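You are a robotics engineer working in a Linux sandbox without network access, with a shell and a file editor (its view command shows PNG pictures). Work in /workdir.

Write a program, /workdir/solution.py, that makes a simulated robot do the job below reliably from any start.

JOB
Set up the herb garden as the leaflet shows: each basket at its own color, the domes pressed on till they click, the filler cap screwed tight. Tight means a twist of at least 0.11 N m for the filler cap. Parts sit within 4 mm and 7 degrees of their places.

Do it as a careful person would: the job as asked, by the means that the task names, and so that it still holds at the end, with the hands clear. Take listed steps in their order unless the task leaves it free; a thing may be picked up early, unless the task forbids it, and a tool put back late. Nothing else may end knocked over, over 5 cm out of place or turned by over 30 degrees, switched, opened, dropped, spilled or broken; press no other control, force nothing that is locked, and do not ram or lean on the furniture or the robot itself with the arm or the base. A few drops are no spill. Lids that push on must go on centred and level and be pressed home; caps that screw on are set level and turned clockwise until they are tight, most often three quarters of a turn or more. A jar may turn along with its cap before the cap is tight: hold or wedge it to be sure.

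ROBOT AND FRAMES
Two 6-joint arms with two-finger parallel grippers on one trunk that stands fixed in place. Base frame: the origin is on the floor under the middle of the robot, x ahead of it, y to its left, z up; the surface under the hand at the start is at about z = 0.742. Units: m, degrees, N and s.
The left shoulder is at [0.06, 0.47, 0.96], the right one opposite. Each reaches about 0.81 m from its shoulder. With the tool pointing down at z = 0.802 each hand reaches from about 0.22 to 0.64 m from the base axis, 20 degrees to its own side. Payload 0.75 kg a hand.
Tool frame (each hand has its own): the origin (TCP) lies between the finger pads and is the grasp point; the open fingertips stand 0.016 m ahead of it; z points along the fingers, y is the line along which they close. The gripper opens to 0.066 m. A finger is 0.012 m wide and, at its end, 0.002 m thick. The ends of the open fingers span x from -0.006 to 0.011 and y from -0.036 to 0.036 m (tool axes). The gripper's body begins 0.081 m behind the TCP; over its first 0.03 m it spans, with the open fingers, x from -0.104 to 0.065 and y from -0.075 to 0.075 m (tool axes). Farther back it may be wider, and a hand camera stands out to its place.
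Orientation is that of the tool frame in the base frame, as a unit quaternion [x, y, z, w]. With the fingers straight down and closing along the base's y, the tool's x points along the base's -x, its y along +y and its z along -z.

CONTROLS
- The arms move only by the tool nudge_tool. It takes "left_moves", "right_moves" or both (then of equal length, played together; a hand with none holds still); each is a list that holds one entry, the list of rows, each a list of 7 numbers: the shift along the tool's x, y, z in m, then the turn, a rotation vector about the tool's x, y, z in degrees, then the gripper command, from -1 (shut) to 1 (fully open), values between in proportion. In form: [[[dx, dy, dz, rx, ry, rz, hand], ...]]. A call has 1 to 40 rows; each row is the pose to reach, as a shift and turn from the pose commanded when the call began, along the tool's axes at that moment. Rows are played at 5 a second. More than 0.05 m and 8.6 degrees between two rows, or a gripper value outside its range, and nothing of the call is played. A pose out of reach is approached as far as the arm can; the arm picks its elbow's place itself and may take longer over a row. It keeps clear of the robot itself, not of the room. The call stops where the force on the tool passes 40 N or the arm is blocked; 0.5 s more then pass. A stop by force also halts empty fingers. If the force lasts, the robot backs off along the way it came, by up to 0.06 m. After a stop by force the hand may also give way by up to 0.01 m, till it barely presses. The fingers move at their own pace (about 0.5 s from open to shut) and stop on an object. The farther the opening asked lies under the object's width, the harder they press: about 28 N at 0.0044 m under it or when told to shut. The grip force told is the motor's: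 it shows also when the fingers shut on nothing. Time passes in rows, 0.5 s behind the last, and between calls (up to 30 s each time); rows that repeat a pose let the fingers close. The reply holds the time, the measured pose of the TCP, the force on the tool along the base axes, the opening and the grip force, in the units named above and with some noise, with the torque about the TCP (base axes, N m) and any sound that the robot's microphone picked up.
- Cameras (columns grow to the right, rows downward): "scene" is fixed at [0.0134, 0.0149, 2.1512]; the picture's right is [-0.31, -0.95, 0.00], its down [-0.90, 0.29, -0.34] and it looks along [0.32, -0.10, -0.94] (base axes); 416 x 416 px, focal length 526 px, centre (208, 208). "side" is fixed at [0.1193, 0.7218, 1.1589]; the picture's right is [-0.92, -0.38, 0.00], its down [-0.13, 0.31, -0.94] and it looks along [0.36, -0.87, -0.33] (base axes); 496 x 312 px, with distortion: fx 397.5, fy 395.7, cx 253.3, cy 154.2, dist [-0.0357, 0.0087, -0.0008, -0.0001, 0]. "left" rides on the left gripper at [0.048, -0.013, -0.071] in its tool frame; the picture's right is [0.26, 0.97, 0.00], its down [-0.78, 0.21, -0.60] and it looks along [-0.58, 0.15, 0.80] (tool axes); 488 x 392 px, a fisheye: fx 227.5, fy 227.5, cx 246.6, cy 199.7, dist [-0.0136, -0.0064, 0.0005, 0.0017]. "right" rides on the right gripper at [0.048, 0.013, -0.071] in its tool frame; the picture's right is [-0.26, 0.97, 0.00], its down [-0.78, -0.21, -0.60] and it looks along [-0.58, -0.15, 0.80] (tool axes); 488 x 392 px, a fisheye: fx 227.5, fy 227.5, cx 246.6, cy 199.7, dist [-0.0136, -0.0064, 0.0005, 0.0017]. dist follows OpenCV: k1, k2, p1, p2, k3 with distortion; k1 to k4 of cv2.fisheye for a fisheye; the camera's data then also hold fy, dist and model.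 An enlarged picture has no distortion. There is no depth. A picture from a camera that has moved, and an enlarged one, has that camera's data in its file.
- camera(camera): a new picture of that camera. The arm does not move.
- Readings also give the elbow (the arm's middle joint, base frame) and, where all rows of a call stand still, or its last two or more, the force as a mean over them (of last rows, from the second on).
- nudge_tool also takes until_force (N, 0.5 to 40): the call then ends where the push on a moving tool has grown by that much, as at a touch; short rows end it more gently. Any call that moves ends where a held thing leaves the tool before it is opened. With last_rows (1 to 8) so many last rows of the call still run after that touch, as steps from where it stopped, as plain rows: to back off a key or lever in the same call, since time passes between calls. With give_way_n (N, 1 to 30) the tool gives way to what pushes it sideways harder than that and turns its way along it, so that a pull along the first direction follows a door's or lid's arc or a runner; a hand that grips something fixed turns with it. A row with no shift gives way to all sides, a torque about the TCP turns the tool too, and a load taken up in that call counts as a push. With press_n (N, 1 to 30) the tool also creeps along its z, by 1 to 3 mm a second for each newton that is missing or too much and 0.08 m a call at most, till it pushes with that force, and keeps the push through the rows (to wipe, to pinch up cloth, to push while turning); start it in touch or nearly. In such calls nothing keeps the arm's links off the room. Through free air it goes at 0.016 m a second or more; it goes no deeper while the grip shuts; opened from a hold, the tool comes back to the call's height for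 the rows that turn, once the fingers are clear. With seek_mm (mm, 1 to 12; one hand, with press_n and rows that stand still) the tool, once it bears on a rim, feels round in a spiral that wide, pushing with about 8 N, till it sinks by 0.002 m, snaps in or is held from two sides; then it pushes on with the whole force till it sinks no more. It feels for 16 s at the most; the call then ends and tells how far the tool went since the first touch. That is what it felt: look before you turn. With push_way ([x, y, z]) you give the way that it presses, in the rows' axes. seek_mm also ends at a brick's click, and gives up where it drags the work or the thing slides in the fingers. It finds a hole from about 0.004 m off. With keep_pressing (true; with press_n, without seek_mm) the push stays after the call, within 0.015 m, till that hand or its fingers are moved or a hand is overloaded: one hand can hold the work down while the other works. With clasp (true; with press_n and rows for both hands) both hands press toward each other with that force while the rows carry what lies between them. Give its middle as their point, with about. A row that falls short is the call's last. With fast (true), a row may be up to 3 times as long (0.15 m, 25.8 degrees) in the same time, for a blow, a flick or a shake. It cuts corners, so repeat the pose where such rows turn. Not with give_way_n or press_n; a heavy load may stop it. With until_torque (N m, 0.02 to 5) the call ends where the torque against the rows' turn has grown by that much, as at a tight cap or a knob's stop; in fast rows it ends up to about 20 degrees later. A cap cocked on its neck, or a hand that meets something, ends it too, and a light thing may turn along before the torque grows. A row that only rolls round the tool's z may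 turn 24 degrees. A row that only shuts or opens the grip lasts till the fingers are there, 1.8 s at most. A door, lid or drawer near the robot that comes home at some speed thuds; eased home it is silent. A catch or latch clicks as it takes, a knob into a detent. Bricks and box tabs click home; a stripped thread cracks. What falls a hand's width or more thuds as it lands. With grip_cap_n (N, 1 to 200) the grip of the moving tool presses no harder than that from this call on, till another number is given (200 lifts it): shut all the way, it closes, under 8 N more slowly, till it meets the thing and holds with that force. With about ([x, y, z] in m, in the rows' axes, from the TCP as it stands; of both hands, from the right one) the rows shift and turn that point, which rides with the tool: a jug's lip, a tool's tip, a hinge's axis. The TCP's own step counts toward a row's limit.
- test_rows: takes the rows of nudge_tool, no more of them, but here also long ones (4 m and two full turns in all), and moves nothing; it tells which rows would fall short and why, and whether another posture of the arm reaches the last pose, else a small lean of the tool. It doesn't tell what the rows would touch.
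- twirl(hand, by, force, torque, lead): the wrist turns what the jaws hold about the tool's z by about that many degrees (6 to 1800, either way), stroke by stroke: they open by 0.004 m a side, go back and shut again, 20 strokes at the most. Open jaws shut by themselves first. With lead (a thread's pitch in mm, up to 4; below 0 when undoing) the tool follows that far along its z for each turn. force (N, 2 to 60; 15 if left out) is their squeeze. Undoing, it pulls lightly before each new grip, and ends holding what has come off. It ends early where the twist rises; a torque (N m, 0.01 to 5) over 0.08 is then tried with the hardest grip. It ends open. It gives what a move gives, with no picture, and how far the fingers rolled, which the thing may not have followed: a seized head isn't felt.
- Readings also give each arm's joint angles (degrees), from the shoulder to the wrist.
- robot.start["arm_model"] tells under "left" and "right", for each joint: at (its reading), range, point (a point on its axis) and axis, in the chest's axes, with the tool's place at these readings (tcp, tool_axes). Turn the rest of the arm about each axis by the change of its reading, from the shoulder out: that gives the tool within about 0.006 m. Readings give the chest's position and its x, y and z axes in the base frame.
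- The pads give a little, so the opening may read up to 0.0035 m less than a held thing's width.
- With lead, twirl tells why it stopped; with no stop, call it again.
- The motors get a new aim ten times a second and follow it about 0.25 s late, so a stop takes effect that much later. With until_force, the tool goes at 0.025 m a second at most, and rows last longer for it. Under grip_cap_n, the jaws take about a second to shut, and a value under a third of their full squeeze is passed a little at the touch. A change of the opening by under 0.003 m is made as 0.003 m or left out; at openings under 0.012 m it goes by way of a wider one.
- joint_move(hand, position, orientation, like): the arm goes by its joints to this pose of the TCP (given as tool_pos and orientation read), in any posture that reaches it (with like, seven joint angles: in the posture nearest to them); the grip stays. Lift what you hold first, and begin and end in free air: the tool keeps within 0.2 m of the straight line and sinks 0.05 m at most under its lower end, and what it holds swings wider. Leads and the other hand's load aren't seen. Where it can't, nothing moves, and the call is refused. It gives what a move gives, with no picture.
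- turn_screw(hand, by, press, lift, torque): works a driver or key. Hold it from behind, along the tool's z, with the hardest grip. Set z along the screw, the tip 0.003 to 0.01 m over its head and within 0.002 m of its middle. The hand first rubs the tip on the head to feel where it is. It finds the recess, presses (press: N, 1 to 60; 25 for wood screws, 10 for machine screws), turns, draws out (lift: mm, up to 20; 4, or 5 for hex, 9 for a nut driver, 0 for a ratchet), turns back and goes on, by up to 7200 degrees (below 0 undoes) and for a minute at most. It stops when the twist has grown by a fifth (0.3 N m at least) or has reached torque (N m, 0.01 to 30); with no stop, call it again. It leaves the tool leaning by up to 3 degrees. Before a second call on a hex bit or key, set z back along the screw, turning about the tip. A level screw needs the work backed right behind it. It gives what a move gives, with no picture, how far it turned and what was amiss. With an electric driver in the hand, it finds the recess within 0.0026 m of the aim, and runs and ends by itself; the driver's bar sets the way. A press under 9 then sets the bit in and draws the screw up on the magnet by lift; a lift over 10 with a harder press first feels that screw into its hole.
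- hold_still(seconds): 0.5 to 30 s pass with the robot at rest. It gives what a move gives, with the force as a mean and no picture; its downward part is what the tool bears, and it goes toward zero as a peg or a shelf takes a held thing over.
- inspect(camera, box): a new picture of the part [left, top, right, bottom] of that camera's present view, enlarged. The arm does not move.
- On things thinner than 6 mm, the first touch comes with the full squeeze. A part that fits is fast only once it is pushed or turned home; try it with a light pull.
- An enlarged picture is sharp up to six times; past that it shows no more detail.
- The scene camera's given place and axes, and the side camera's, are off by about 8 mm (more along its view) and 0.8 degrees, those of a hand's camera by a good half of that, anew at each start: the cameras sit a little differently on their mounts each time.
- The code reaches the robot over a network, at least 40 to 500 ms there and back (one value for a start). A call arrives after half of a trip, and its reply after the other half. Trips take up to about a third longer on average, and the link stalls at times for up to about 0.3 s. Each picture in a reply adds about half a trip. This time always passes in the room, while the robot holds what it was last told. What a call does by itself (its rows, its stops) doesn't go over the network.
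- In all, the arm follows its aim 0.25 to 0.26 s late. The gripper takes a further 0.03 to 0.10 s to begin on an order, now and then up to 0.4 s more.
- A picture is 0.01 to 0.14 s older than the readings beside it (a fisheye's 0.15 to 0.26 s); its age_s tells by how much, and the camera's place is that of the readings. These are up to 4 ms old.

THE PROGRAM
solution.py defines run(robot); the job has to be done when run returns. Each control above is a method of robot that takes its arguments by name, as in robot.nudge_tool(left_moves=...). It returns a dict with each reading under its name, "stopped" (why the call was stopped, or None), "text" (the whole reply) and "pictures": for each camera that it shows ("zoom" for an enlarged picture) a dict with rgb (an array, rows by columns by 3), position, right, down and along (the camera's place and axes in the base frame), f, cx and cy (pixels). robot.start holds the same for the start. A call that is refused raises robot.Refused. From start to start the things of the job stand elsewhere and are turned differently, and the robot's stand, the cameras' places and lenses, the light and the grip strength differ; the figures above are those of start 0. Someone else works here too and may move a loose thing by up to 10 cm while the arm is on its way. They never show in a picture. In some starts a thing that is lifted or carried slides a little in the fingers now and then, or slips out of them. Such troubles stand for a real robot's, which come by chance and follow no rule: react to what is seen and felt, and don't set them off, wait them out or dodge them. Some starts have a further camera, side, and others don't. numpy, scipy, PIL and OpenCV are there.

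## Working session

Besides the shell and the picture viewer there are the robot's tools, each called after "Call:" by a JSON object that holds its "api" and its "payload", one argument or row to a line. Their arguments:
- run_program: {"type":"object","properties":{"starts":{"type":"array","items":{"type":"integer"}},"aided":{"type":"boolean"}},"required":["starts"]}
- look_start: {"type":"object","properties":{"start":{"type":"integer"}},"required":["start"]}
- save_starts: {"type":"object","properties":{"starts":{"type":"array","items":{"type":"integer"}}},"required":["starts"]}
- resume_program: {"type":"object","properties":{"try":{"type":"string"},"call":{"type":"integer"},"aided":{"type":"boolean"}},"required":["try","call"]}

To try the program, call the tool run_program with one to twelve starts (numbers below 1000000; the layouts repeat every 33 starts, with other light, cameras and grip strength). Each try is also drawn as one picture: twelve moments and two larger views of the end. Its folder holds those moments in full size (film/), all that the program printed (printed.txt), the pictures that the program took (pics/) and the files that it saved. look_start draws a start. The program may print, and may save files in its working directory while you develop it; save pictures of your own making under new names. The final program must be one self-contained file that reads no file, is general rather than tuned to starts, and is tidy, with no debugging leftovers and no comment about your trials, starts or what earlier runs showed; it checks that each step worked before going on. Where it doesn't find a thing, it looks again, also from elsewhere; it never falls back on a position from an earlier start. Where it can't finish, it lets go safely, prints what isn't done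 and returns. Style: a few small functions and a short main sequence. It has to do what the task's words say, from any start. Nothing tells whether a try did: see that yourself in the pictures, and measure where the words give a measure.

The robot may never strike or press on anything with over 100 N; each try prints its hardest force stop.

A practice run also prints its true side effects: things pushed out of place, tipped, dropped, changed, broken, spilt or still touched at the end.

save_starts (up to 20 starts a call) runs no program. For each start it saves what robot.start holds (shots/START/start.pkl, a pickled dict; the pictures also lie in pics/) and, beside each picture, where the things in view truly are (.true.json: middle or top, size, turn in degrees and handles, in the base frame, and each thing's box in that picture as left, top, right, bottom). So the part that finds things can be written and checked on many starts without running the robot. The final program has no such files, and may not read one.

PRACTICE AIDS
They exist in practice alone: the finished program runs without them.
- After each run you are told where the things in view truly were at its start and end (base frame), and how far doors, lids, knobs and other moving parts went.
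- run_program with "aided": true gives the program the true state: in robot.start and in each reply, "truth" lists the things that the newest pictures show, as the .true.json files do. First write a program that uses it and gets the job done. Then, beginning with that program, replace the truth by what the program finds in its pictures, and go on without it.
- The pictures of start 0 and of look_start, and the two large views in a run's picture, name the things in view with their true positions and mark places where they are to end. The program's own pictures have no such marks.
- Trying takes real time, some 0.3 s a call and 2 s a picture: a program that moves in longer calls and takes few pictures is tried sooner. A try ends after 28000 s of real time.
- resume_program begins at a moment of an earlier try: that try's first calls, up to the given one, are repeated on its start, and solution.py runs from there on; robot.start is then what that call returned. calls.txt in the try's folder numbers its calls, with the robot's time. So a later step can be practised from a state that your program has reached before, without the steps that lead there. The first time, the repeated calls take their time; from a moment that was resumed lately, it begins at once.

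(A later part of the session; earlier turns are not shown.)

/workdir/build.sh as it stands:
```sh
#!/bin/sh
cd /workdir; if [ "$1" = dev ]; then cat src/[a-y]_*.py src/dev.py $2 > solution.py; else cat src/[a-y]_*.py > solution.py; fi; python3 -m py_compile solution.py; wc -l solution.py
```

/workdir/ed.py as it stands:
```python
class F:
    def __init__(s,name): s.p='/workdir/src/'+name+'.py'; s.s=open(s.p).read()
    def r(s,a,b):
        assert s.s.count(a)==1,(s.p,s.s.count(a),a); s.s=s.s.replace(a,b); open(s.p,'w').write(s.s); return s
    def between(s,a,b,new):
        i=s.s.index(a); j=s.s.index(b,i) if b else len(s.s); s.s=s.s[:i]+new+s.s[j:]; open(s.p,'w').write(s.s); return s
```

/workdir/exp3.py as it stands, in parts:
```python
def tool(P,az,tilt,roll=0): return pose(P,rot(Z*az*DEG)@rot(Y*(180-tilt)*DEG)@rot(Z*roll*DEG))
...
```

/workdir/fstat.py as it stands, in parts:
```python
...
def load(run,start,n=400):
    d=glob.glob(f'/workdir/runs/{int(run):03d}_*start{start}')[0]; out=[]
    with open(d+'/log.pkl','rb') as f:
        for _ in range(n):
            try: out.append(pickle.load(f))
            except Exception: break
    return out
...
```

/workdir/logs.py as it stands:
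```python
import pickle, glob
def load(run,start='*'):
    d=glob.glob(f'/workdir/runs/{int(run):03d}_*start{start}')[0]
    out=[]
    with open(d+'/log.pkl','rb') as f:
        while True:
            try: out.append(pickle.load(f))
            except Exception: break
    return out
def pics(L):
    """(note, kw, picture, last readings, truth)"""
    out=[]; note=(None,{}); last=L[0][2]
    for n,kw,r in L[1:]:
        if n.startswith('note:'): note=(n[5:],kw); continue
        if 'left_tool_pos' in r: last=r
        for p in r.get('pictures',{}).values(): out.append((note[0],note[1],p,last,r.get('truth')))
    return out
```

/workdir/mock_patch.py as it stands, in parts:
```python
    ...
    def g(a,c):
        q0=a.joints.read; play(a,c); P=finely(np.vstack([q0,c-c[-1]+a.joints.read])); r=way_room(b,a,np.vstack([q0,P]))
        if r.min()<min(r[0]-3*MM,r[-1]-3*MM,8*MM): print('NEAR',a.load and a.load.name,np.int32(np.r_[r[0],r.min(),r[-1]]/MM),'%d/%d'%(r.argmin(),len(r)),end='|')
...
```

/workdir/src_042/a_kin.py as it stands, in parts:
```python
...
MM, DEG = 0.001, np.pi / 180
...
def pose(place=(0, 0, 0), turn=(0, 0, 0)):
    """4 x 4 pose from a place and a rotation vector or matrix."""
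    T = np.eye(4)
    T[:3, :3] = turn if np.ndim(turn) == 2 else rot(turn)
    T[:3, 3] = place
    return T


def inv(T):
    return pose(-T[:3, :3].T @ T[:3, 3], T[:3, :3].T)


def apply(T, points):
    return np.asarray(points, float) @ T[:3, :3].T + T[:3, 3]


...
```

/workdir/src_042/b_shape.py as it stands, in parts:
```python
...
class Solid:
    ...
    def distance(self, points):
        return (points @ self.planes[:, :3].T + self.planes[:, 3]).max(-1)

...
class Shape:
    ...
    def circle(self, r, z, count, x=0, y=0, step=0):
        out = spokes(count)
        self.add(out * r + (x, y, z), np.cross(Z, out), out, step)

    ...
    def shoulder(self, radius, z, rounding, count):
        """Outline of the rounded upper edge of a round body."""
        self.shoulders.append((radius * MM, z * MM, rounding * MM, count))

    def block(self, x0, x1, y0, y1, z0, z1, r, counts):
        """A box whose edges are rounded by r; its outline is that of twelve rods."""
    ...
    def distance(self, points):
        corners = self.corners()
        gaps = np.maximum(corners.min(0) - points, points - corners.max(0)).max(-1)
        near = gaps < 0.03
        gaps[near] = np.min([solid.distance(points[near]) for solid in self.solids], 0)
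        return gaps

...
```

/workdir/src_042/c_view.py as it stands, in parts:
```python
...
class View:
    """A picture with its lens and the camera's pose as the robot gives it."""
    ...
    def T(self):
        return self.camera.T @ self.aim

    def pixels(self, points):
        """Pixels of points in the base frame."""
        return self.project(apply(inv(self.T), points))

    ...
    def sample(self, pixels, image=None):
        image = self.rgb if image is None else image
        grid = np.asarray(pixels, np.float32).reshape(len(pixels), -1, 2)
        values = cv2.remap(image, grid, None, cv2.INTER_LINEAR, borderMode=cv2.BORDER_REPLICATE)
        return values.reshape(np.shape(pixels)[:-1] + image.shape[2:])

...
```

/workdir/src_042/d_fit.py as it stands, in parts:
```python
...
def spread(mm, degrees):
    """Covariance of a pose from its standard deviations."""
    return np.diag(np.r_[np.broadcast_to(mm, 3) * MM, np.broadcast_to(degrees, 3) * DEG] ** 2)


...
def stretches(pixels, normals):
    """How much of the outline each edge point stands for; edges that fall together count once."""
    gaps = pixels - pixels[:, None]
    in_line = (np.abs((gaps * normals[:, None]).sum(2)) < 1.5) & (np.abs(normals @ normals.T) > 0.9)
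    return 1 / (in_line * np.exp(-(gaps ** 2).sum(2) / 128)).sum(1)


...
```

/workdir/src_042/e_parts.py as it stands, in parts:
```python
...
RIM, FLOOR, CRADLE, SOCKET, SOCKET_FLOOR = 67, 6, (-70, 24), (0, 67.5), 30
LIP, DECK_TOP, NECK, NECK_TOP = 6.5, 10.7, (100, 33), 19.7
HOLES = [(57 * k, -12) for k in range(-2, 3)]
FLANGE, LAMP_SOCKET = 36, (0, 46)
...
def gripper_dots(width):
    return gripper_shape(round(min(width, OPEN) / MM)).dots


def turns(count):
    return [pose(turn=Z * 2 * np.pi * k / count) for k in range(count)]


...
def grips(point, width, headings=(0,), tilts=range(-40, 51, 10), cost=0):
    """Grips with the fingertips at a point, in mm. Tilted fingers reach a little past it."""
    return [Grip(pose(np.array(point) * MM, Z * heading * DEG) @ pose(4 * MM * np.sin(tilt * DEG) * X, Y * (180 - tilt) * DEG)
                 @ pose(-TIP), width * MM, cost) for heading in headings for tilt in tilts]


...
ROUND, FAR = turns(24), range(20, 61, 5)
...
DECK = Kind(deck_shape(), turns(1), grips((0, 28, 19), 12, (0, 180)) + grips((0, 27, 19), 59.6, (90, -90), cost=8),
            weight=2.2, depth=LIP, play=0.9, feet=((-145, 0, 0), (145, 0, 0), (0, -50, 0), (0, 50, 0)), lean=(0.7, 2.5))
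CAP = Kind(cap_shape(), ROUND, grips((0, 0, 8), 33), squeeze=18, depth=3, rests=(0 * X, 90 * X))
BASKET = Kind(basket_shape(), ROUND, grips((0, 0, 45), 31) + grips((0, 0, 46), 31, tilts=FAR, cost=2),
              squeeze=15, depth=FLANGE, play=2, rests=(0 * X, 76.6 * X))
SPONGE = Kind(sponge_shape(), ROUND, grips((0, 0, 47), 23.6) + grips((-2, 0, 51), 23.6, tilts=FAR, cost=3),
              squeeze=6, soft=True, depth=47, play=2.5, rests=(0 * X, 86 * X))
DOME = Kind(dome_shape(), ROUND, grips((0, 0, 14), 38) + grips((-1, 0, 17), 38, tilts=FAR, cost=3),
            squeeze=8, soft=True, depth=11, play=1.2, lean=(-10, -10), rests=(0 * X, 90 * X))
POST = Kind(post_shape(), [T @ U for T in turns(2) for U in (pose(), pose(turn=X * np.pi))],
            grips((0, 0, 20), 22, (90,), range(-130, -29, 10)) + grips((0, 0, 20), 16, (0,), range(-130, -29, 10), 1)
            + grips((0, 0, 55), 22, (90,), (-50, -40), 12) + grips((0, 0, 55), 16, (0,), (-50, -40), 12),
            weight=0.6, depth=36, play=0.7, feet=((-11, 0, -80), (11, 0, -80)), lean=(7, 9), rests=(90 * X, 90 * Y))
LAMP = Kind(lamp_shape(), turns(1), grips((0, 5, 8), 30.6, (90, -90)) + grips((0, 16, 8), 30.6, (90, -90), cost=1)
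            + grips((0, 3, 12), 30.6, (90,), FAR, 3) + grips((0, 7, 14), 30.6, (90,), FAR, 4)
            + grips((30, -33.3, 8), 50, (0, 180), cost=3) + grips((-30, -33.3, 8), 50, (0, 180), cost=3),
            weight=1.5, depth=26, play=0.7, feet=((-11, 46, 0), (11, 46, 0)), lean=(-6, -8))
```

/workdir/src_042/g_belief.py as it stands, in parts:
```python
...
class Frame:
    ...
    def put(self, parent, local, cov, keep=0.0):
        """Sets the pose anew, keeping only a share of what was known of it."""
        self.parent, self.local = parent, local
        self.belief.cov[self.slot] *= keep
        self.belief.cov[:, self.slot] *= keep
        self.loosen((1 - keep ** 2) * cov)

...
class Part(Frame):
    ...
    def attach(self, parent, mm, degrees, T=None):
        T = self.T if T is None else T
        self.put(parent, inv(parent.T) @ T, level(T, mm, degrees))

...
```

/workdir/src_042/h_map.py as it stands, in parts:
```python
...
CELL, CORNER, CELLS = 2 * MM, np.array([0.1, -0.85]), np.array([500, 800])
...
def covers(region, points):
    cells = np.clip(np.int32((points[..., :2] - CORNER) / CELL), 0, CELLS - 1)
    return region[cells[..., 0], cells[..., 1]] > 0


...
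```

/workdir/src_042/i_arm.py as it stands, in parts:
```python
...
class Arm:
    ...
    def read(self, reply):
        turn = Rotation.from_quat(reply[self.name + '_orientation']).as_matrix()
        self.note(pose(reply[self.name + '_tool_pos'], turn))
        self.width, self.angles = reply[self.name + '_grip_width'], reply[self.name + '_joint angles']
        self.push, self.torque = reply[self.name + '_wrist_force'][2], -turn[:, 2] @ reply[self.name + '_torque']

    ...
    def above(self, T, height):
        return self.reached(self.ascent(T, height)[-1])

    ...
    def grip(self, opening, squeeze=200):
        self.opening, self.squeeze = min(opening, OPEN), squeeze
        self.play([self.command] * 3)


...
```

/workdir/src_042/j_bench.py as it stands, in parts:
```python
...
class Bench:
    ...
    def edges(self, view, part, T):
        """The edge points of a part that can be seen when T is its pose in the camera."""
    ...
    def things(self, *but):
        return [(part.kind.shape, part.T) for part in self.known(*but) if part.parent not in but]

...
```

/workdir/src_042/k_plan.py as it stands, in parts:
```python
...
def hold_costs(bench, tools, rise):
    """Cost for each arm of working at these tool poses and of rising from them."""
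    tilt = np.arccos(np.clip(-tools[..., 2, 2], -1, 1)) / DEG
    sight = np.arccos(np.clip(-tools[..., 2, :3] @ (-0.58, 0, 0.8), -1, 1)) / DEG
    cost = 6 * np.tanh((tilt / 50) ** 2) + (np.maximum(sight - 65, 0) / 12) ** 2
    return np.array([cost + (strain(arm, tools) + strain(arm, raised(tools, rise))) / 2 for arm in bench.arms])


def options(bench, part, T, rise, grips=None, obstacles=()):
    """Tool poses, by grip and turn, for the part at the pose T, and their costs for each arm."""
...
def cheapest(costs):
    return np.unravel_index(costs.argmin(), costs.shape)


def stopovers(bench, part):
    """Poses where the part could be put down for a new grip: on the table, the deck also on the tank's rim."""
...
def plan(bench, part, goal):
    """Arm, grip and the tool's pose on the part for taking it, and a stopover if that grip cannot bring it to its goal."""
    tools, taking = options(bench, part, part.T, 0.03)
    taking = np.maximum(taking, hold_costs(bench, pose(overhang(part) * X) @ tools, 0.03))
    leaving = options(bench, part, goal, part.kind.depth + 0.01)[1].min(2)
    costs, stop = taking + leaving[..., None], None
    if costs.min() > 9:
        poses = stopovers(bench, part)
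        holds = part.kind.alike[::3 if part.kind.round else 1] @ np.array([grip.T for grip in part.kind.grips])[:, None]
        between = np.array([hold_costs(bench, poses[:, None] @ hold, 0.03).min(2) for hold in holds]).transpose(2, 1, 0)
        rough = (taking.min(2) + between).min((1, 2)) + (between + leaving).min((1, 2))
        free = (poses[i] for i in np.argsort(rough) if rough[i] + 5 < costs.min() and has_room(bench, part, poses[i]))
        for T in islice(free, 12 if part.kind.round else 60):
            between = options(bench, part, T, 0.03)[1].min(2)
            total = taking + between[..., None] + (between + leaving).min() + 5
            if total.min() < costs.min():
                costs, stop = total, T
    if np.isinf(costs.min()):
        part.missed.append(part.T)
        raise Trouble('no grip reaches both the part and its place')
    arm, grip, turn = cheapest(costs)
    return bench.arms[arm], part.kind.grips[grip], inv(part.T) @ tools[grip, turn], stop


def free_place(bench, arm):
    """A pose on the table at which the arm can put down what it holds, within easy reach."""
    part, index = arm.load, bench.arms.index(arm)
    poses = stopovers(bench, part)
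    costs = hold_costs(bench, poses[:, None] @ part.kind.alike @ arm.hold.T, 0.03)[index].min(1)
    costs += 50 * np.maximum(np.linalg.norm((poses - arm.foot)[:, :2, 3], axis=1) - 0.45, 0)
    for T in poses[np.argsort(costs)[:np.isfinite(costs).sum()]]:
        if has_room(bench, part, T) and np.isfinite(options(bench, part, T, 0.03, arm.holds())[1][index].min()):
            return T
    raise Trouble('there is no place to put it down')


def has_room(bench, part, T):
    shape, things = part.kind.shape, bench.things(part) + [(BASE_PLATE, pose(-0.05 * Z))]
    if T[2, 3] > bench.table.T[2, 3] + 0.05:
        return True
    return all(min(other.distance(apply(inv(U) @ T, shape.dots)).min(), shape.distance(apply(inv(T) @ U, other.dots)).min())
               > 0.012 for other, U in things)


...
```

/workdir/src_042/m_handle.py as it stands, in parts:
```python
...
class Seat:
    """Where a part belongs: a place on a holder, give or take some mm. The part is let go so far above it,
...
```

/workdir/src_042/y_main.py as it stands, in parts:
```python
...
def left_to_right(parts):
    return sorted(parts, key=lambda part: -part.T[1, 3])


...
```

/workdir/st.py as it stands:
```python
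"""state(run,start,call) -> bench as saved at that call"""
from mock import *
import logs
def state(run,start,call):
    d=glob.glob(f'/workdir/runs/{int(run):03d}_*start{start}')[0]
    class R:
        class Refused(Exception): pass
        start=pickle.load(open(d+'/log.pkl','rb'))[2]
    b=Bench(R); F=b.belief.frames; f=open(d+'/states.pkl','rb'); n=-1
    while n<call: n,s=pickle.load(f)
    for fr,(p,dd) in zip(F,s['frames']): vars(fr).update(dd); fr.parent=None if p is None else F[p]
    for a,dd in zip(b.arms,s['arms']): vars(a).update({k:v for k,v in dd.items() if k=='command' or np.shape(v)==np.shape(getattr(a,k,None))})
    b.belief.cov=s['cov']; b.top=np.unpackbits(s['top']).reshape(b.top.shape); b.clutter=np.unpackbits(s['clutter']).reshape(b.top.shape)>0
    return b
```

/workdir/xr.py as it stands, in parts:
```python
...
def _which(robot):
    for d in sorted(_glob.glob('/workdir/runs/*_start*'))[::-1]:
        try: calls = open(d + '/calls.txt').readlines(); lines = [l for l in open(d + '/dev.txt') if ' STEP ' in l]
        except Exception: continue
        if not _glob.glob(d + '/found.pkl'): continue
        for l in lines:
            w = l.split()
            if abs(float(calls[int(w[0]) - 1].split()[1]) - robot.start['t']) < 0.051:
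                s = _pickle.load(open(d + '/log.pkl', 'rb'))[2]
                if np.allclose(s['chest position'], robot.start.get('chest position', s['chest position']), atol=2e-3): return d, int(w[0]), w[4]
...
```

View /workdir/v/a.png

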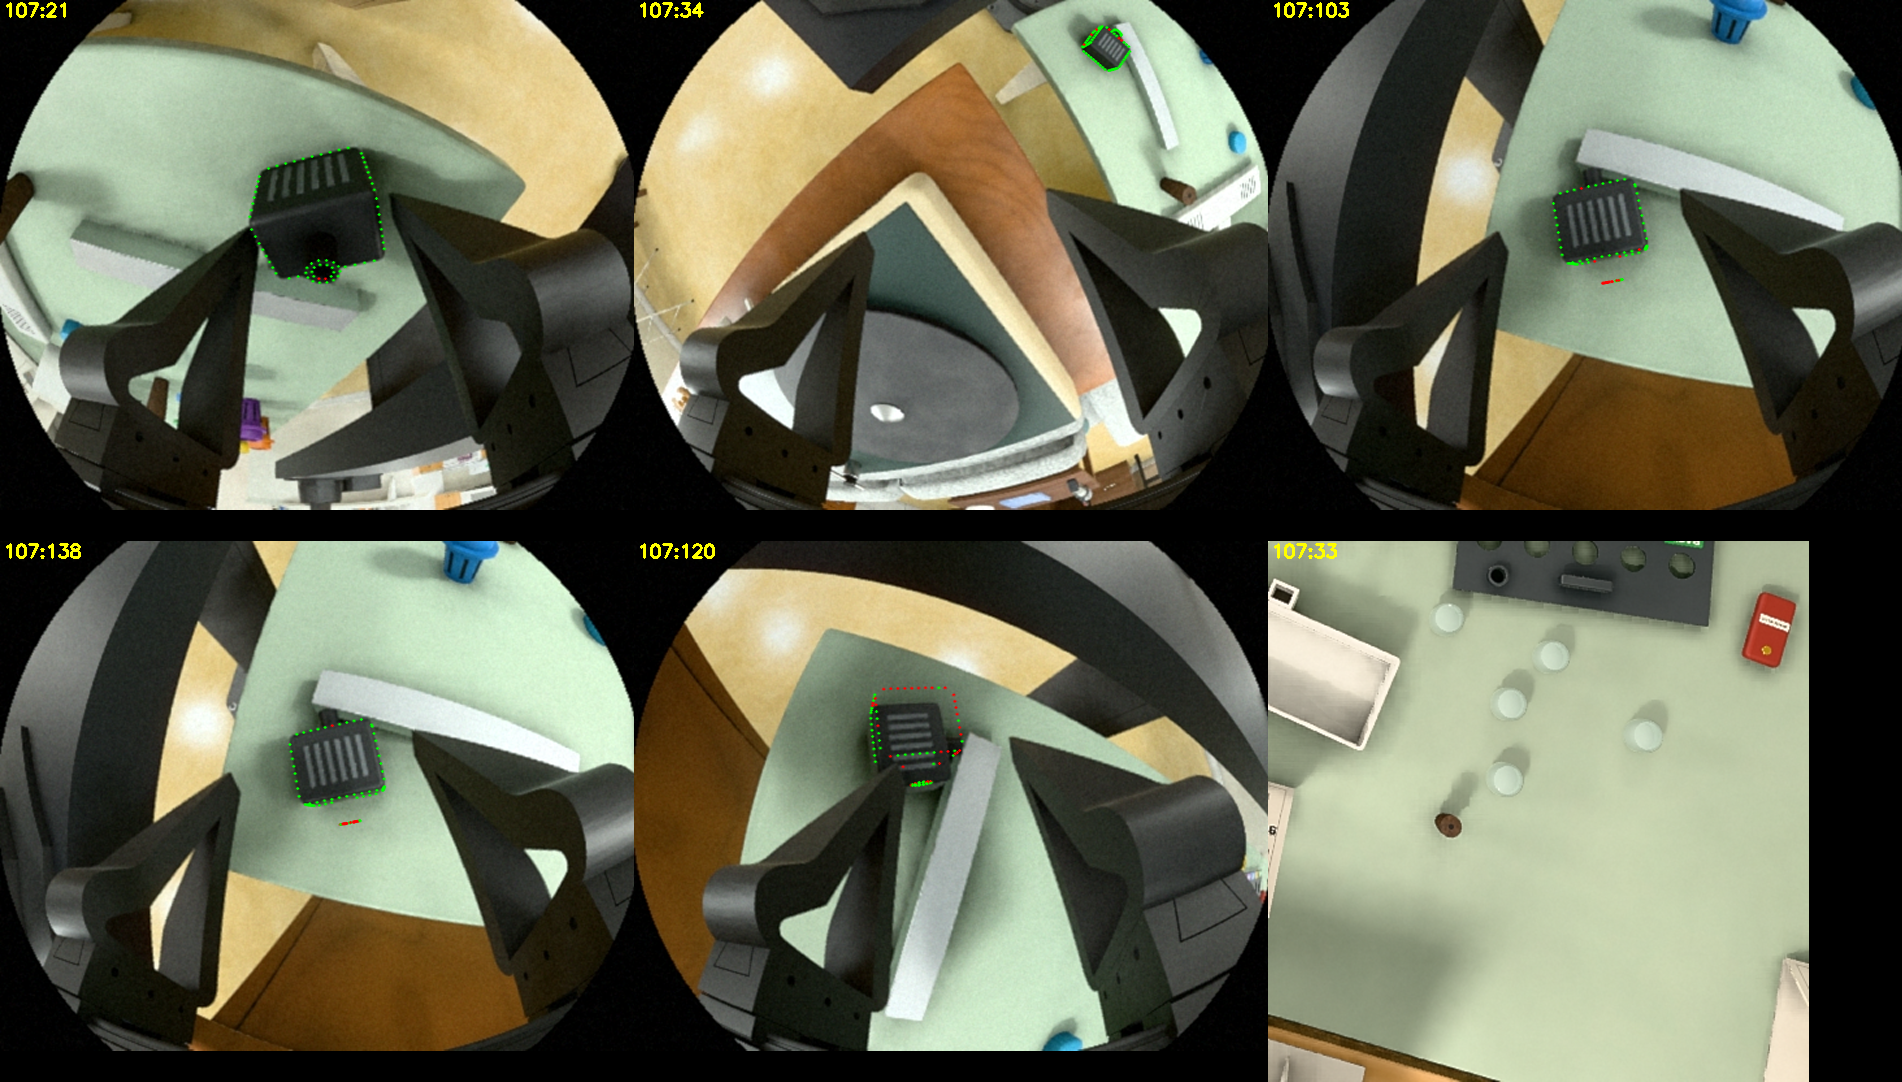

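```bash
cd /workdir && cat > t.py <<'E'
from st import *
L=logs.load(42,107); b=state(42,107,37); arm=b.arms[1]
for n in (161,162,216,217):
    r=L[n][2]
    if 'right_tool_pos' in r:
        arm.read(r); d=apply(arm.tool.T,gripper_dots(0.05)); loc=gripper_dots(0.05)
        body=d[loc[:,2]<-0.06]; print(n,r['right_wrist_force'],r['right_torque'],arm.tool.T[:3,3].round(3),'lowest body',body[body[:,2].argmin()].round(3),'table',b.table.T[2,3].round(3)); print(r['text'][:300])
v=View(L[0][2]['pictures']['scene'],b.scene)
P=[list(r['pictures'].values())[0] for n,k,r in L[1:] if r.get('pictures')]
im=cv2.resize(np.uint8(P[0]['rgb'])[:,:,::-1],None,fx=2.5,fy=2.5,interpolation=cv2.INTER_CUBIC)
for q in v.pixels(d): cv2.circle(im,tuple(np.int32(q*2.5).tolist()),1,(0,0,255),-1)
c=cv2.findContours(np.uint8(b.top),cv2.RETR_EXTERNAL,cv2.CHAIN_APPROX_NONE)[0][0][::3,0,::-1]
for q in v.pixels(np.c_[CORNER+CELL*c,np.full(len(c),0.742)]): cv2.circle(im,tuple(np.int32(q*2.5).tolist()),1,(0,255,0),-1)
cv2.imwrite('v/a.png',im)
E
python3 t.py
```

```text
162 [0.0, 1.2, 4.7] [-1.05, -0.35, -0.18] [ 0.29 -0.39  0.81] lowest body [ 0.36 -0.52  0.81] table 0.747
t: 272.1
left_tool_pos: [0.206, 0.585, 1.0817]
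left_orientation: [-0.341, 0.939, 0.028, -0.001]
left_wrist_force: [-1.3, -0.3, -1.4]
left_torque: [0.02, -0.17, -0.02]
left_grip_width: 0.066
left_grasp_force: 0.2
left_joint angles: [-34.8, -33.2, 0.0, 116.0, -3.1, 96.5, 4.7]
left_elbow: [-0.034, 0.40
217 [0.5, 1.3, 5.6] [-1.07, -0.26, -0.19] [ 0.3  -0.39  0.8 ] lowest body [ 0.35 -0.52  0.81] table 0.747
t: 364.5
left_tool_pos: [0.206, 0.585, 1.0817]
left_orientation: [-0.341, 0.939, 0.028, -0.001]
left_wrist_force: [-1.0, -0.5, -1.5]
left_torque: [0.01, -0.15, -0.02]
left_grip_width: 0.066
left_grasp_force: 0.1
left_joint angles: [-34.8, -33.2, 0.0, 116.0, -3.1, 96.5, 4.7]
left_elbow: [-0.034, 0.40
```

View /workdir/v/a.png

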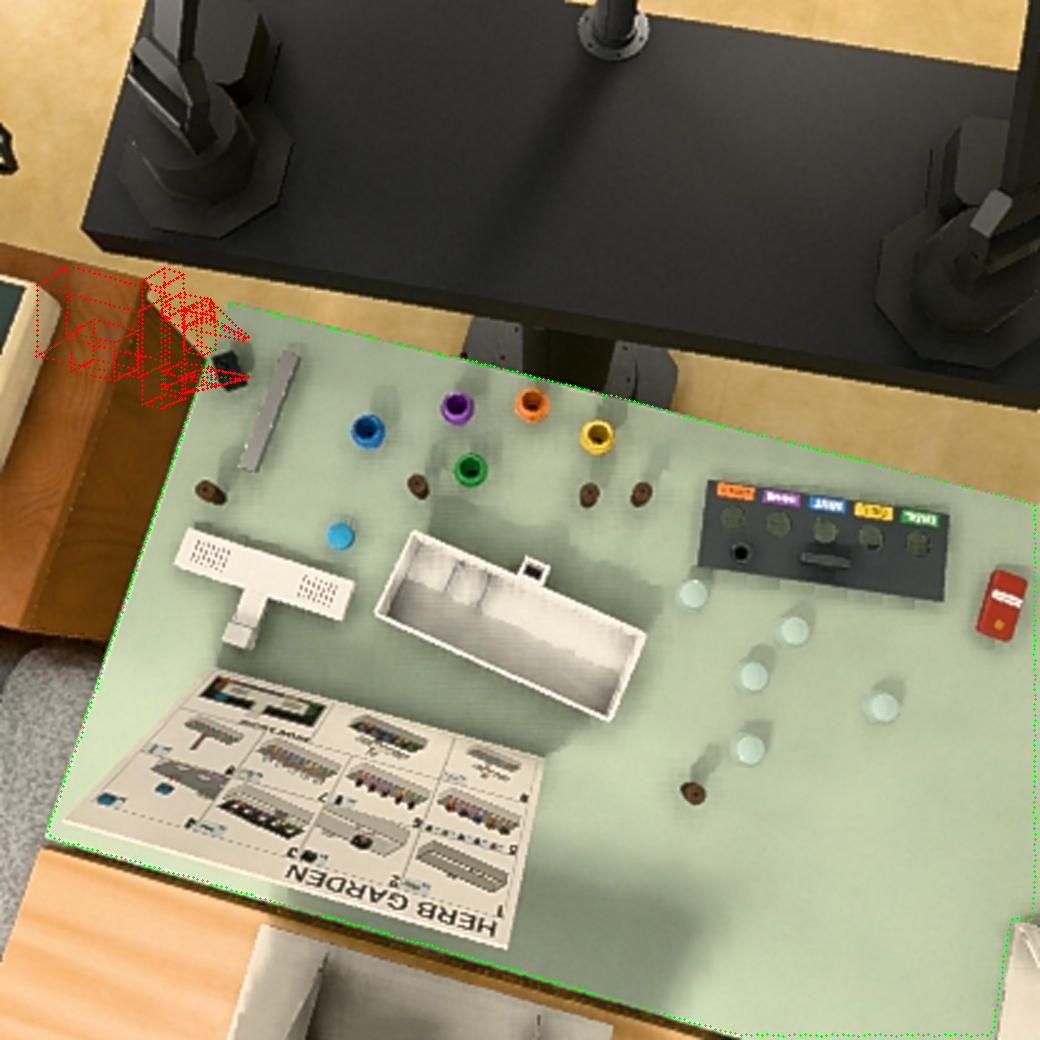

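```bash
cd /workdir && python3 - <<'E'
from ed import F
F('d_fit').r("""        lengths = stretches(pixels, normals) * np.where(np.abs(edges[:, 9]) > 1, self.found + 0.01, 1)
""","""        faint, glaring = np.abs(edges[:, 9]) > 1, view.sample(pixels).min(1) > 240
        lengths = stretches(pixels, normals) * np.maximum(self.found, np.select([faint, glaring], [0.01, 0.2], 1))
""").r("""share is the part of its outline that was found, and merit ranks fits of one part in one picture. info is the
    inverse covariance that the picture alone gives, pull the step from T to the picture's own best pose, times info.
""","""share is the part of its outline that was found; edges that are faint or lost in glare are hardly missed. merit
    ranks fits of one part in one picture. info is the inverse covariance that the picture alone gives, pull the step
    from T to the picture's own best pose, times info.
""")
F('e_parts').r("tilts=range(-40, 51, 10), cost=0)","tilts=(*range(-40, 51, 10), 90), cost=0)")
F('k_plan').r('''    """Cost for each arm of working at these tool poses and of rising from them."""
''','''    """Cost for each arm of working at these tool poses and of rising from them. Beyond the table's top there may be
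    furniture, which the gripper's side block has to stay above."""
''').r("""    cost = 6 * np.tanh((tilt / 50) ** 2) + (np.maximum(sight - 65, 0) / 12) ** 2
""","""    block = tools[..., :3, :] @ (-0.104, 0, -0.097, 1)
    astray = (block[..., 2] < bench.table.T[2, 3] + 0.1) & ~covers(bench.top, block)
    cost = 6 * np.tanh((tilt / 50) ** 2) + (np.maximum(sight - 65, 0) / 12) ** 2 + 20 * astray
""").r('''def stopovers(bench, part):
''','''def stopovers(bench, part, rest):
''').r("""    poses = [T @ part.kind.rests[0] for T in turns(1 if part.kind.round else 16)]
""","""    poses = [T @ rest for T in turns(1 if part.kind.round and rest[2, 2] > 0.9 else 16)]
""").r("""        poses = stopovers(bench, part)
""","""        poses = stopovers(bench, part, part.kind.rests[0])
""").between("def free_place","    for T in poses[np.argsort(costs)",'''def free_place(bench, arm):
    """A pose on the table at which the arm can put down what it holds, within easy reach. What it cannot stand up
    is laid with its top toward the shoulder."""
    part, index = arm.load, bench.arms.index(arm)
    holds = part.kind.alike @ arm.hold.T
    poses = stopovers(bench, part, min(part.kind.rests, key=lambda rest: max((rest @ holds)[:, 2, 2].min(), -0.45)))
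    out = (poses - arm.foot)[:, :2, 3]
    costs = hold_costs(bench, poses[:, None] @ holds, 0.03)[index].min(1)
    costs += 50 * np.maximum(np.linalg.norm(out, axis=1) - 0.45, 0) + 5 * (out * poses[:, :2, 2]).sum(1)
''')
E
./build.sh dev; cat mock.py | head -80; cat mockall.sh
```

```text
2139 solution.py
"""kinematic mock: ideal arms, faked perception"""
import os; os.environ["OPENBLAS_NUM_THREADS"]="1"; os.environ["OMP_NUM_THREADS"]="1"
import glob, sys, pickle, lay, time, traceback
for _f in sorted(glob.glob('/workdir/src/[a-y]_*.py')): exec(compile(open(_f).read(),_f,'exec'))
np.set_printoptions(precision=2,suppress=True,linewidth=220)
def truth_poses(things):
    out={}
    for t in things:
        n=t['name']; key={'herb garden tank':'tank','garden pump':'pump','herb garden deck':'deck','peat sponge':'sponge','lamp post':'post','grow lamp':'lamp','filler cap':'filler cap'}.get(n,n.replace(' pod',''))
        T=pose((*t['centre'][:2],t['foot_top_z'][0]),Z*t['yaw']*DEG)
        if key=='tank': T=T@pose((0,-.0125,0))
        if key=='post': T=T@POST.rests[0]
        out.setdefault(key,[]).append(T)
    return out
class Mock:
    class Refused(Exception): pass
    def __init__(self,i):
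        self.start=pickle.load(open(f'/workdir/shots/{i}/start.pkl','rb')); s=self.start; self.t=0; self.n=0; self.p=0
        self.cmd={a:pose(s[a+'_tool_pos'],Rotation.from_quat(s[a+'_orientation']).as_matrix()) for a in ('left','right')}
        self.mount={a:inv(self.cmd[a])@View(s['pictures'][a],None).given for a in self.cmd}
        self.foot={a:pose((.06,y,.96)) for a,y in (('left',.47),('right',-.47))}
        self.q={a:joints_for(inv(self.foot[a])@self.cmd[a]) for a in self.cmd}; self.w={a:.066 for a in self.cmd}; self.stop_w={a:0 for a in self.cmd}
    def T(self,a): return self.foot[a]@chain(self.q[a])[6]
    def go(self,a,T):
        c=joints_for(inv(self.foot[a])@T); assert np.isfinite(c).all(),'command out of reach'
        g=weight(chain(c)); mid=c-LAG[:,0]-LAG[:,1]*g; band=LAG[:,2]+LAG[:,3]*abs(g)
        self.q[a]=np.clip(self.q[a],mid-band,mid+band); self.cmd[a]=T
    def reply(self):
        r={'stopped':None,'text':'','t':self.t}; self.n+=1
        for a in self.cmd:
            T=self.T(a); r.update({a+'_tool_pos':T[:3,3].round(4).tolist(),a+'_orientation':Rotation.from_matrix(T[:3,:3]).as_quat().round(3).tolist(),a+'_grip_width':max(self.w[a],self.stop_w[a]),a+'_wrist_force':[0,0,0],a+'_torque':[0,0,0],a+'_joint angles':[0]*7})
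        return r
    def nudge_tool(self,**k):
        for a in self.cmd:
            if a+'_moves' in k:
                S=self.cmd[a]; last=pose(); assert len(k[a+'_moves'][0])<=40
                for row in k[a+'_moves'][0]:
                    D=pose(row[:3],np.radians(row[3:6])); d=twist(inv(last)@D); last=D
                    if np.linalg.norm(d[:3])>.05 or np.linalg.norm(d[3:])>8.6*DEG or abs(row[6])>1: raise self.Refused(str(d))
                    self.go(a,S@D); self.w[a]=.033*(row[6]+1); self.t+=.2
        self.t+=.8; return self.reply()
    def joint_move(self,hand,position,orientation,like): self.go(hand,pose(position,Rotation.from_quat(orientation).as_matrix())); return self.reply()
    def camera(self,camera):
        p=dict(self.start['pictures'][camera]); self.p+=1; self.t+=.4
        if camera in self.cmd:
            C=self.T(camera)@self.mount[camera]; p.update(position=C[:3,3],right=C[:3,0],down=C[:3,1],along=C[:3,2])
        return {'pictures':{camera:p},'text':''}
    def inspect(self,camera,box): return {'pictures':{'zoom':self.camera(camera)['pictures'][camera]},'text':''}
if __name__=='__main__':
    exec(open('/workdir/mock_patch.py').read())
    for arg in sys.argv[1:]:
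        i,*d=map(int,arg.split(':')); LAYOUT=i%33; R=Mock(i); t0=time.time(); TR=truth_poses(lay.things(LAYOUT))
        SHIFT=pose(np.r_[(truth_poses(lay.things(i))['tank'][0]-TR['tank'][0])[:2,3]+np.array(d or (0,0))*MM,0])
        try: run(R)
        except Exception: traceback.print_exc(limit=-3)
        print('layout',arg,'t %.0f calls %d pics %d cpu %.0f'%(R.t,R.n,R.p,time.time()-t0))
cd /workdir; L=${@:-$(seq 0 32) 67 68 69 70 71 2035 63 2044}; echo $L | tr ' ' '\n' | xargs -P2 -n4 sh -c 'python3 mock.py "$@" 2>&1 | uniq | tr "\n" " " | sed "s/ calls [0-9]* pics [0-9]* cpu \([0-9]*\) / \1\n/g"' _ | cut -c1-330 > v/m.txt; cat v/m.txt
```

```bash
cd /workdir && cat mock_patch.py; ls *.py | tr '\n' ' '; python3 -c "
from mock import *
for n in 'PUMP DECK CAP BASKET SPONGE DOME POST LAMP'.split():
    k=globals()[n]; print(n,len(k.grips),[(round(np.arccos(-g.T[2,2])/DEG),round(g.width/MM)) for g in k.grips if abs(g.T[2,2])<0.1])"
```

```text
Bench.orient=lambda s,v,p: True
Bench.observe=lambda s,v,p: True
EXTRA=pickle.load(open('/workdir/extra.pkl','rb'))
def _survey(b,views,parts,wary=True):
    parts=[p for p in parts if not p.located]
    if not parts: return
    rng=np.random.default_rng(LAYOUT); b.table.local=pose(TR['tank'][0][2,3]*Z); E=EXTRA[LAYOUT]; b.top=ndimage.shift(np.unpackbits(E['top']).reshape(b.top.shape),SHIFT[:2,3]/CELL,order=0)
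    t=TR['tank'][0]; TR['leaflet']=list(E['leaflet']) or [pose(t[:3,3]+(.19,0,0),-Z*np.pi/2)]; TR['dome']=[T for T in E['dome'] if LAYOUT!=11 or T[0,3]<.68]
    for p in parts:
        if TR.get(p.name): T=SHIFT@TR[p.name].pop()
        else:
            while True:
                T=SHIFT@pose((rng.uniform(.25,.55),rng.uniform(0,.45),t[2,3]))
                if has_room(b,p,T) and all(has_room(b,p,T@pose(d)) for d in .02*np.array([X,-X,Y,-Y])): break
        p.attach(b.table,1,1,T)
Bench.find=_survey; Bench.map_table=lambda b,v:0; Bench.survey=lambda b,p:b.find(0,p)
label_colours=lambda b:('green','yellow','blue','purple','orange')
_plan=plan
def plan(b,p,g):
    t=time.time(); r=_plan(b,p,g); R.stop_w[r[0].name]=r[1].width; T=p.T@r[2]; a=np.arctan2(-T[2,0],-T[2,2])/DEG
    if os.environ.get('V') or (p.name=='deck' and r[3] is not None): print('%s %s%.0f%s'%(p.name[:4],r[0].name[0].upper(),a,'' if r[3] is None else ' STOP%.2f'%r[3][2,3]),end='|')
    return r
def find_again(b,p,s=None): s and p.attach(s.holder,1,1,s.T); b.link.clicks=1
def free_hands(b): [setattr(a,'load',None) for a in b.arms]
_bs=best_stroke
def best_stroke(b,c):
    r=_bs(b,c); T=c.T@r[1][0]; print('STROKE %s%.0f x%d'%(r[0].name[0].upper(),np.arctan2(-T[2,0],-T[2,2])/DEG,15*len(r[1])-15),end='|'); return r
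_tc=stroke
def stroke(a,c,h,s): f=_tc(a,c,h,s); c.local[2,3]=max(c.local[2,3]-(len(h)-1)*MM/8,.0107); return f+[True]*2*int(c.local[2,3]<.0108)
_line=Arm.line
def line(a,T,push=None):
    _line(a,T,push)
    if push and push>10: a.link.clicks=1
Arm.line=line
_travel=travel
def travel(b,arm,goal):
    play=Arm.play
    def g(a,c):
        q0=a.joints.read; play(a,c); P=finely(np.vstack([q0,c-c[-1]+a.joints.read])); r=way_room(b,a,np.vstack([q0,P]))
        if r.min()<min(r[0]-3*MM,r[-1]-3*MM,8*MM): print('NEAR',a.load and a.load.name,np.int32(np.r_[r[0],r.min(),r[-1]]/MM),'%d/%d'%(r.argmin(),len(r)),end='|')
    Arm.play=g
    try:
        try: _travel(b,arm,goal)
        finally: Arm.play=play
    except Trouble as t:
        if os.environ.get('DBG'):
            print('\nNOWAY',arm.name,arm.tool.T[:3,3],arm.joints.read/DEG,goal[:3,3],arm.aim(goal)/DEG,'load',arm.load and arm.load.name, 'room',way_room(b,arm,[arm.joints.read,arm.aim(goal)])/MM)
            for h in (0,.03,.06,.1,.15,.2,.3): print(h,arm.aim(arm.above(goal,h))/DEG,arm.aim(arm.above(arm.tool.T,h))/DEG)
        raise
_fetch=fetch
def fetch(b,p):
    print('FETCH',p.name,end='|'); R.stop_w={k:p.kind.grips[0].width for k in R.stop_w}; return _fetch(b,p)
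an1.py an3.py an4.py armfit.py armfit2.py armfit3.py bed.py boxfit.py chk.py cmds.py diag.py dist.py dump.py ed.py ends.py ev.py ev2.py exp1.py exp2.py exp3.py fing.py fing2.py fstat.py geo.py geo2.py geo_init.py gfit.py hit.py jumps.py lay.py lib.py logs.py maps.py mock.py mock_patch.py mont.py replay.py show.py shw.py solution.py st.py surv.py sw.py t.py t2.py x.py x1.py x2.py x3.py x4.py xr.py PUMP 94 [(90, 40), (90, 30)]
DECK 40 []
CAP 11 [(90, 33)]
BASKET 19 []
SPONGE 20 [(90, 24)]
DOME 20 [(90, 38)]
POST 26 [(90, 22), (90, 16)]
LAMP 84 [(90, 31), (90, 31), (90, 50), (90, 50)]
```

```bash
cd /workdir && python3 - <<'E'
from ed import F
F('e_parts').r("""grips((0, 0, 46), 31, tilts=FAR, cost=2),
              squeeze=15, depth=FLANGE""","""grips((0, 0, 46), 31, tilts=FAR, cost=2)
              + grips((0, 0, 18), 27, tilts=[90]), squeeze=15, depth=FLANGE""")
E
cat > topm.py <<'E'
"""plan costs for randomly toppled parts"""
from mock import *
import mock
def cost(b,part,goal):
    got=[]; ch=mock.cheapest
    mock.cheapest=lambda c:(got.append(c.min()),ch(c))[1]
    try: r=plan(b,part,goal); T=part.T@r[2]; return '%.0f(%s%.0f%s)'%(got[-1],r[0].name[0],np.arctan2(-T[2,0],-T[2,2])/DEG,'s' if r[3] is not None else '')
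    except Trouble: return 'inf'
    finally: mock.cheapest=ch
for arg in sys.argv[1:]:
    run,start=arg.split(':'); d=glob.glob(f'runs/{int(run):03d}_*start{start}')[0]; rng=np.random.default_rng(int(start))
    S=[l.split() for l in open(d+'/dev.txt') if ' STEP ' in l]; out=[]
    for name in ('pump','filler','basket','sponge','dome'):
        c=[w for w in S if name in w]
        if not c: continue
        w=c[0]; b=state(run,start,int(w[0])); full=' '.join(w[4:])
        part=[p for p in b.parts if p.name==full and p.parent is b.table][0]
        bk=left_to_right(b.baskets.values())[rng.integers(5)]
        goal={'pump':Seat(b.tank,(*CRADLE,FLOOR)),'filler':Seat(b.deck,(*NECK,NECK_TOP-3)),'basket':Seat(b.deck,(*HOLES[rng.integers(5)],DECK_TOP-FLANGE)),'sponge':Seat(bk,(0,0,3)),'dome':Seat(bk,(0,0,39))}[name].T
        T0=part.T
        for k in range(200):
            T=pose(np.r_[T0[:2,3]+rng.normal(0,.025,2),b.table.T[2,3]],Z*rng.uniform(0,7))@part.kind.rests[rng.integers(1,len(part.kind.rests))]
            if covers(b.top,apply(T,part.kind.middle)) and min(s.distance(apply(inv(U)@T,part.kind.shape.dots)).min() for s,U in b.things(part))>0: break
        part.attach(b.table,1,1,T); t=time.time(); s='%s %s'%(name[:4],cost(b,part,goal))
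        tools,costs=options(b,part,part.T,0.03); a,g,k=cheapest(costs); s+=' take %.0f'%costs.min()
        if np.isfinite(costs.min()):
            arm=b.arms[a]; arm.load,arm.hold=part,part.kind.grips[g]; part.put(arm.tool,inv(tools[g,k])@part.T,spread(1,1))
            try: P=free_place(b,arm); arm.load=None; part.attach(b.table,1,1,P); s+=' then %s'%cost(b,part,goal)
            except Trouble: s+=' NOPLACE'
        out.append(s+' %.0fs'%(time.time()-t))
    print(arg,' | '.join(out),flush=True)
E
(python3 topm.py 42:105 42:106 42:108 42:110 42:111 > v/1.txt 2>&1 &  python3 topm.py 42:112 42:113 42:114 42:115 42:116 > v/2.txt 2>&1; wait); cat v/1.txt v/2.txt | tail -30
```

```text
Traceback (most recent call last):
  File "/workdir/topm.py", line 16, in <module>
    w=c[0]; b=state(run,start,int(w[0])); full=' '.join(w[4:])
              ^^^^^
NameError: name 'state' is not defined. Did you mean: 'take'?
Traceback (most recent call last):
  File "/workdir/topm.py", line 16, in <module>
    w=c[0]; b=state(run,start,int(w[0])); full=' '.join(w[4:])
              ^^^^^
NameError: name 'state' is not defined. Did you mean: 'take'?
```

```bash
cd /workdir && sed -i 's/^from mock import \*/from st import */' topm.py; (timeout 550 python3 topm.py 42:105 42:106 42:108 42:110 42:111 > v/1.txt 2>&1 &  timeout 550 python3 topm.py 42:112 42:113 42:114 42:115 42:116 > v/2.txt 2>&1; wait); cat v/1.txt v/2.txt | tail -30
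```

```text
42:105 pump inf take 15 then inf 19s | fill 39(r0) take 2 then 38(r-0) 1s | bask 24(r-15) take 2 then 11(r36) 2s | spon 38(l-26) take 20 then 6(l20) 1s | dome 12(l-40) take 0 then 14(l-40) 1s
42:106 pump inf take inf 3s | fill 19(r-40) take 1 then 28(r50) 1s | bask 10(r35) take 3 then 10(r36) 1s | spon 16(r-36) take 1 then 26(r-26) 2s | dome 12(l-40) take 0 then 14(l-40) 1s
42:108 pump inf take 12 then 20(r-40s) 16s | fill 38(r0) take 1 then 44(r-0) 1s | bask inf take 11 then 9(r-46) 4s | spon 12(r-46) take 2 then 46(r4) 4s | dome inf take inf 0s
42:110 pump 36(l-30) take 0 then inf 20s | fill 15(r-40) take 1 then 16(r-40) 1s | bask 9(r37) take 1 then 10(r-37) 1s | spon 14(l-36) take 1 then 17(l-46) 1s | dome 12(l-40) take 2 then 14(l-40) 1s
42:111 pump 30(r-35s) take 9 then 1(r10) 9s | fill 26(r-40) take 2 then 43(r-0) 1s | bask 27(r-16) take 1 then inf 4s | spon inf take inf 0s | dome 26(l-40s) take 1 then 41(r-0) 9s
42:112 pump 22(r-40) take 1 then inf 13s | fill 41(r0) take 1 then 46(r-0) 4s | bask 28(r-5) take 1 then inf 4s | spon inf take inf 1s | dome 26(l-30) take 5 then 14(l-40) 1s
42:113 pump 45(r-50s) take 1 then 32(r-30s) 20s | fill 12(r-40) take 0 then 37(r0) 1s | bask inf take 2 then 11(r-37) 4s | spon 28(r-45) take 2 then inf 4s | dome 18(l-40s) take 0 then 19(l-40s) 9s
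42:114 pump 24(r50s) take 1 then 39(r-50s) 13s | fill 17(r50) take 0 then 17(r-40) 1s | bask 17(r41) take 1 then 10(r36) 1s | spon 26(r-26) take 8 then 3(r10) 1s | dome 13(l-40) take 0 then 15(l50) 1s
42:115 pump inf take 13 then 22(r-40) 11s | fill 12(r50) take 0 then 15(r-40) 1s | bask 12(r36) take 2 then 10(r36) 2s | spon 27(r46) take 1 then 14(r-46) 1s | dome 39(l0) take 3 then 14(l-40) 1s
42:116 pump 34(r-35s) take 1 then 21(r-40) 13s | fill inf take 0 then 15(r-40) 3s | bask 8(r-46) take 1 then 10(r36) 1s | spon 52(r4) take 12 then 17(r-36) 4s | dome 24(l50s) take 0 then 25(l50s) 5s
```

```bash
cd /workdir && python3 - <<'E'
from ed import F
F('k_plan').between("    if costs.min() > 9:","    if np.isinf(costs.min()):",'''    for rest in part.kind.rests[:None if part.toppled else 1] * (costs.min() > 9):
        poses = stopovers(bench, part, rest)
        holds = part.kind.alike[::3 if part.kind.round else 1] @ np.array([grip.T for grip in part.kind.grips])[:, None]
        easiest = np.array([hold_costs(bench, poses[:, None] @ hold, 0.03).min(2) for hold in holds]).transpose(2, 1, 0)
        onward = easiest + (easiest + leaving).min((1, 2), keepdims=True) + 5
        rough = (taking.min(2) + onward).min((1, 2))
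        free = (poses[i] for i in np.argsort(rough) if rough[i] < costs.min() and has_room(bench, part, poses[i]))
        for T in islice(free, 12 if part.kind.round and not part.toppled else 60):
            between = options(bench, part, T, 0.03)[1].min(2)
            total = taking + between[..., None] + (between + leaving).min() + 5
            if total.min() < costs.min():
                costs, stop = total, T
        leaving = np.minimum(leaving, onward.min(0, initial=np.inf) + 5)
''').r('''within easy reach. What it cannot stand up
    is laid with its top toward the shoulder."""''','''within easy reach and upright if it can."""''').r("""    out = (poses - arm.foot)[:, :2, 3]
""","").r("np.linalg.norm(out, axis=1) - 0.45, 0) + 5 * (out * poses[:, :2, 2]).sum(1)","np.linalg.norm((poses - arm.foot)[:, :2, 3], axis=1) - 0.45, 0)").r("* (costs.min() > 9):","* int(costs.min() > 9):")
s=open('topm.py').read()
i=s.index("        part.attach(b.table,1,1,T); t=")
s=s[:i]+'''        part.attach(b.table,1,1,T); t=time.time(); s=name[:4]
        for k in range(5):
            STOP[0]=None; s+=' '+cost(b,part,goal)
            if STOP[0] is None: break
            part.attach(b.table,1,1,STOP[0])
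        out.append(s+' %.0fs'%(time.time()-t))
    print(arg,' | '.join(out),flush=True)
'''
s=s.replace("T=part.T@r[2]; return","T=part.T@r[2]; STOP[0]=r[3]; return").replace("'s' if r[3] is not None else ''","'' if r[3] is None else 'U' if r[3][2,2]>.9 else 'L'").replace("import mock\n","import mock\nSTOP=[None]\n")
open('topm.py','w').write(s)
E
(timeout 570 python3 topm.py 42:105 42:106 42:108 42:110 42:111 > v/1.txt 2>&1 &  timeout 570 python3 topm.py 42:112 42:113 42:114 42:115 42:116 > v/2.txt 2>&1; wait); cat v/1.txt v/2.txt | tail -30
```

```text
42:105 pump 34(r0L) 14(r50) 37s | fill 19(r0L) 12(r-40) 9s | bask 16(r13L) 7(r-46) 16s | spon 38(l-26) 8s | dome 12(l-40) 4s
42:106 pump inf 8s | fill 18(r0L) 12(r-40) 10s | bask 10(r35) 3s | spon 16(r-36) 8s | dome 12(l-40) 9s
42:108 pump 40(r0L) 18(r-40U) 1(r-0) 43s | fill 18(r0L) 12(r-40) 9s | bask 25(r15L) 7(r-47) 25s | spon 12(r-46) 3s | dome inf 3s
42:110 pump 19(r0L) 13(l50) 27s | fill 15(r-40) 2s | bask 9(r37) 0s | spon 14(l-36) 3s | dome 12(l-40) 3s
42:111 pump 30(r-35U) 1(r10) 22s | fill 20(r0L) 12(r50) 15s | bask 15(r13L) 7(r-47) 15s | spon inf 4s | dome 18(l0L) 12(r50) 25s
42:112 pump 20(r0L) 14(r50) 29s | fill 19(r0L) 12(r-40) 15s | bask 15(r13L) 7(r-47) 16s | spon inf 3s | dome 22(l0L) 12(l-40) 11s
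42:113 pump 28(r0L) 17(r50U) 0(r-0) 50s | fill 12(r-40) 2s | bask 15(r14L) 7(r-47) 28s | spon 20(r4L) 12(r-46) 17s | dome 18(l-40U) 0(r-0) 21s
42:114 pump 24(r50U) 1(l0) 16s | fill 17(r50) 5s | bask 14(r13L) 8(r-46) 12s | spon 26(r-26) 11s | dome 13(l-40) 11s
42:115 pump 32(r0L) 14(r50) 31s | fill 12(r50) 7s | bask 12(r36) 3s | spon 18(r4L) 12(r-46) 14s | dome 21(l0L) 12(r-40) 12s
42:116 pump 20(r0L) 13(r50) 29s | fill 18(r0L) 12(r-40) 17s | bask 8(r-46) 0s | spon 29(r4L) 12(r-46) 27s | dome 19(l0L) 12(r50) 13s
```

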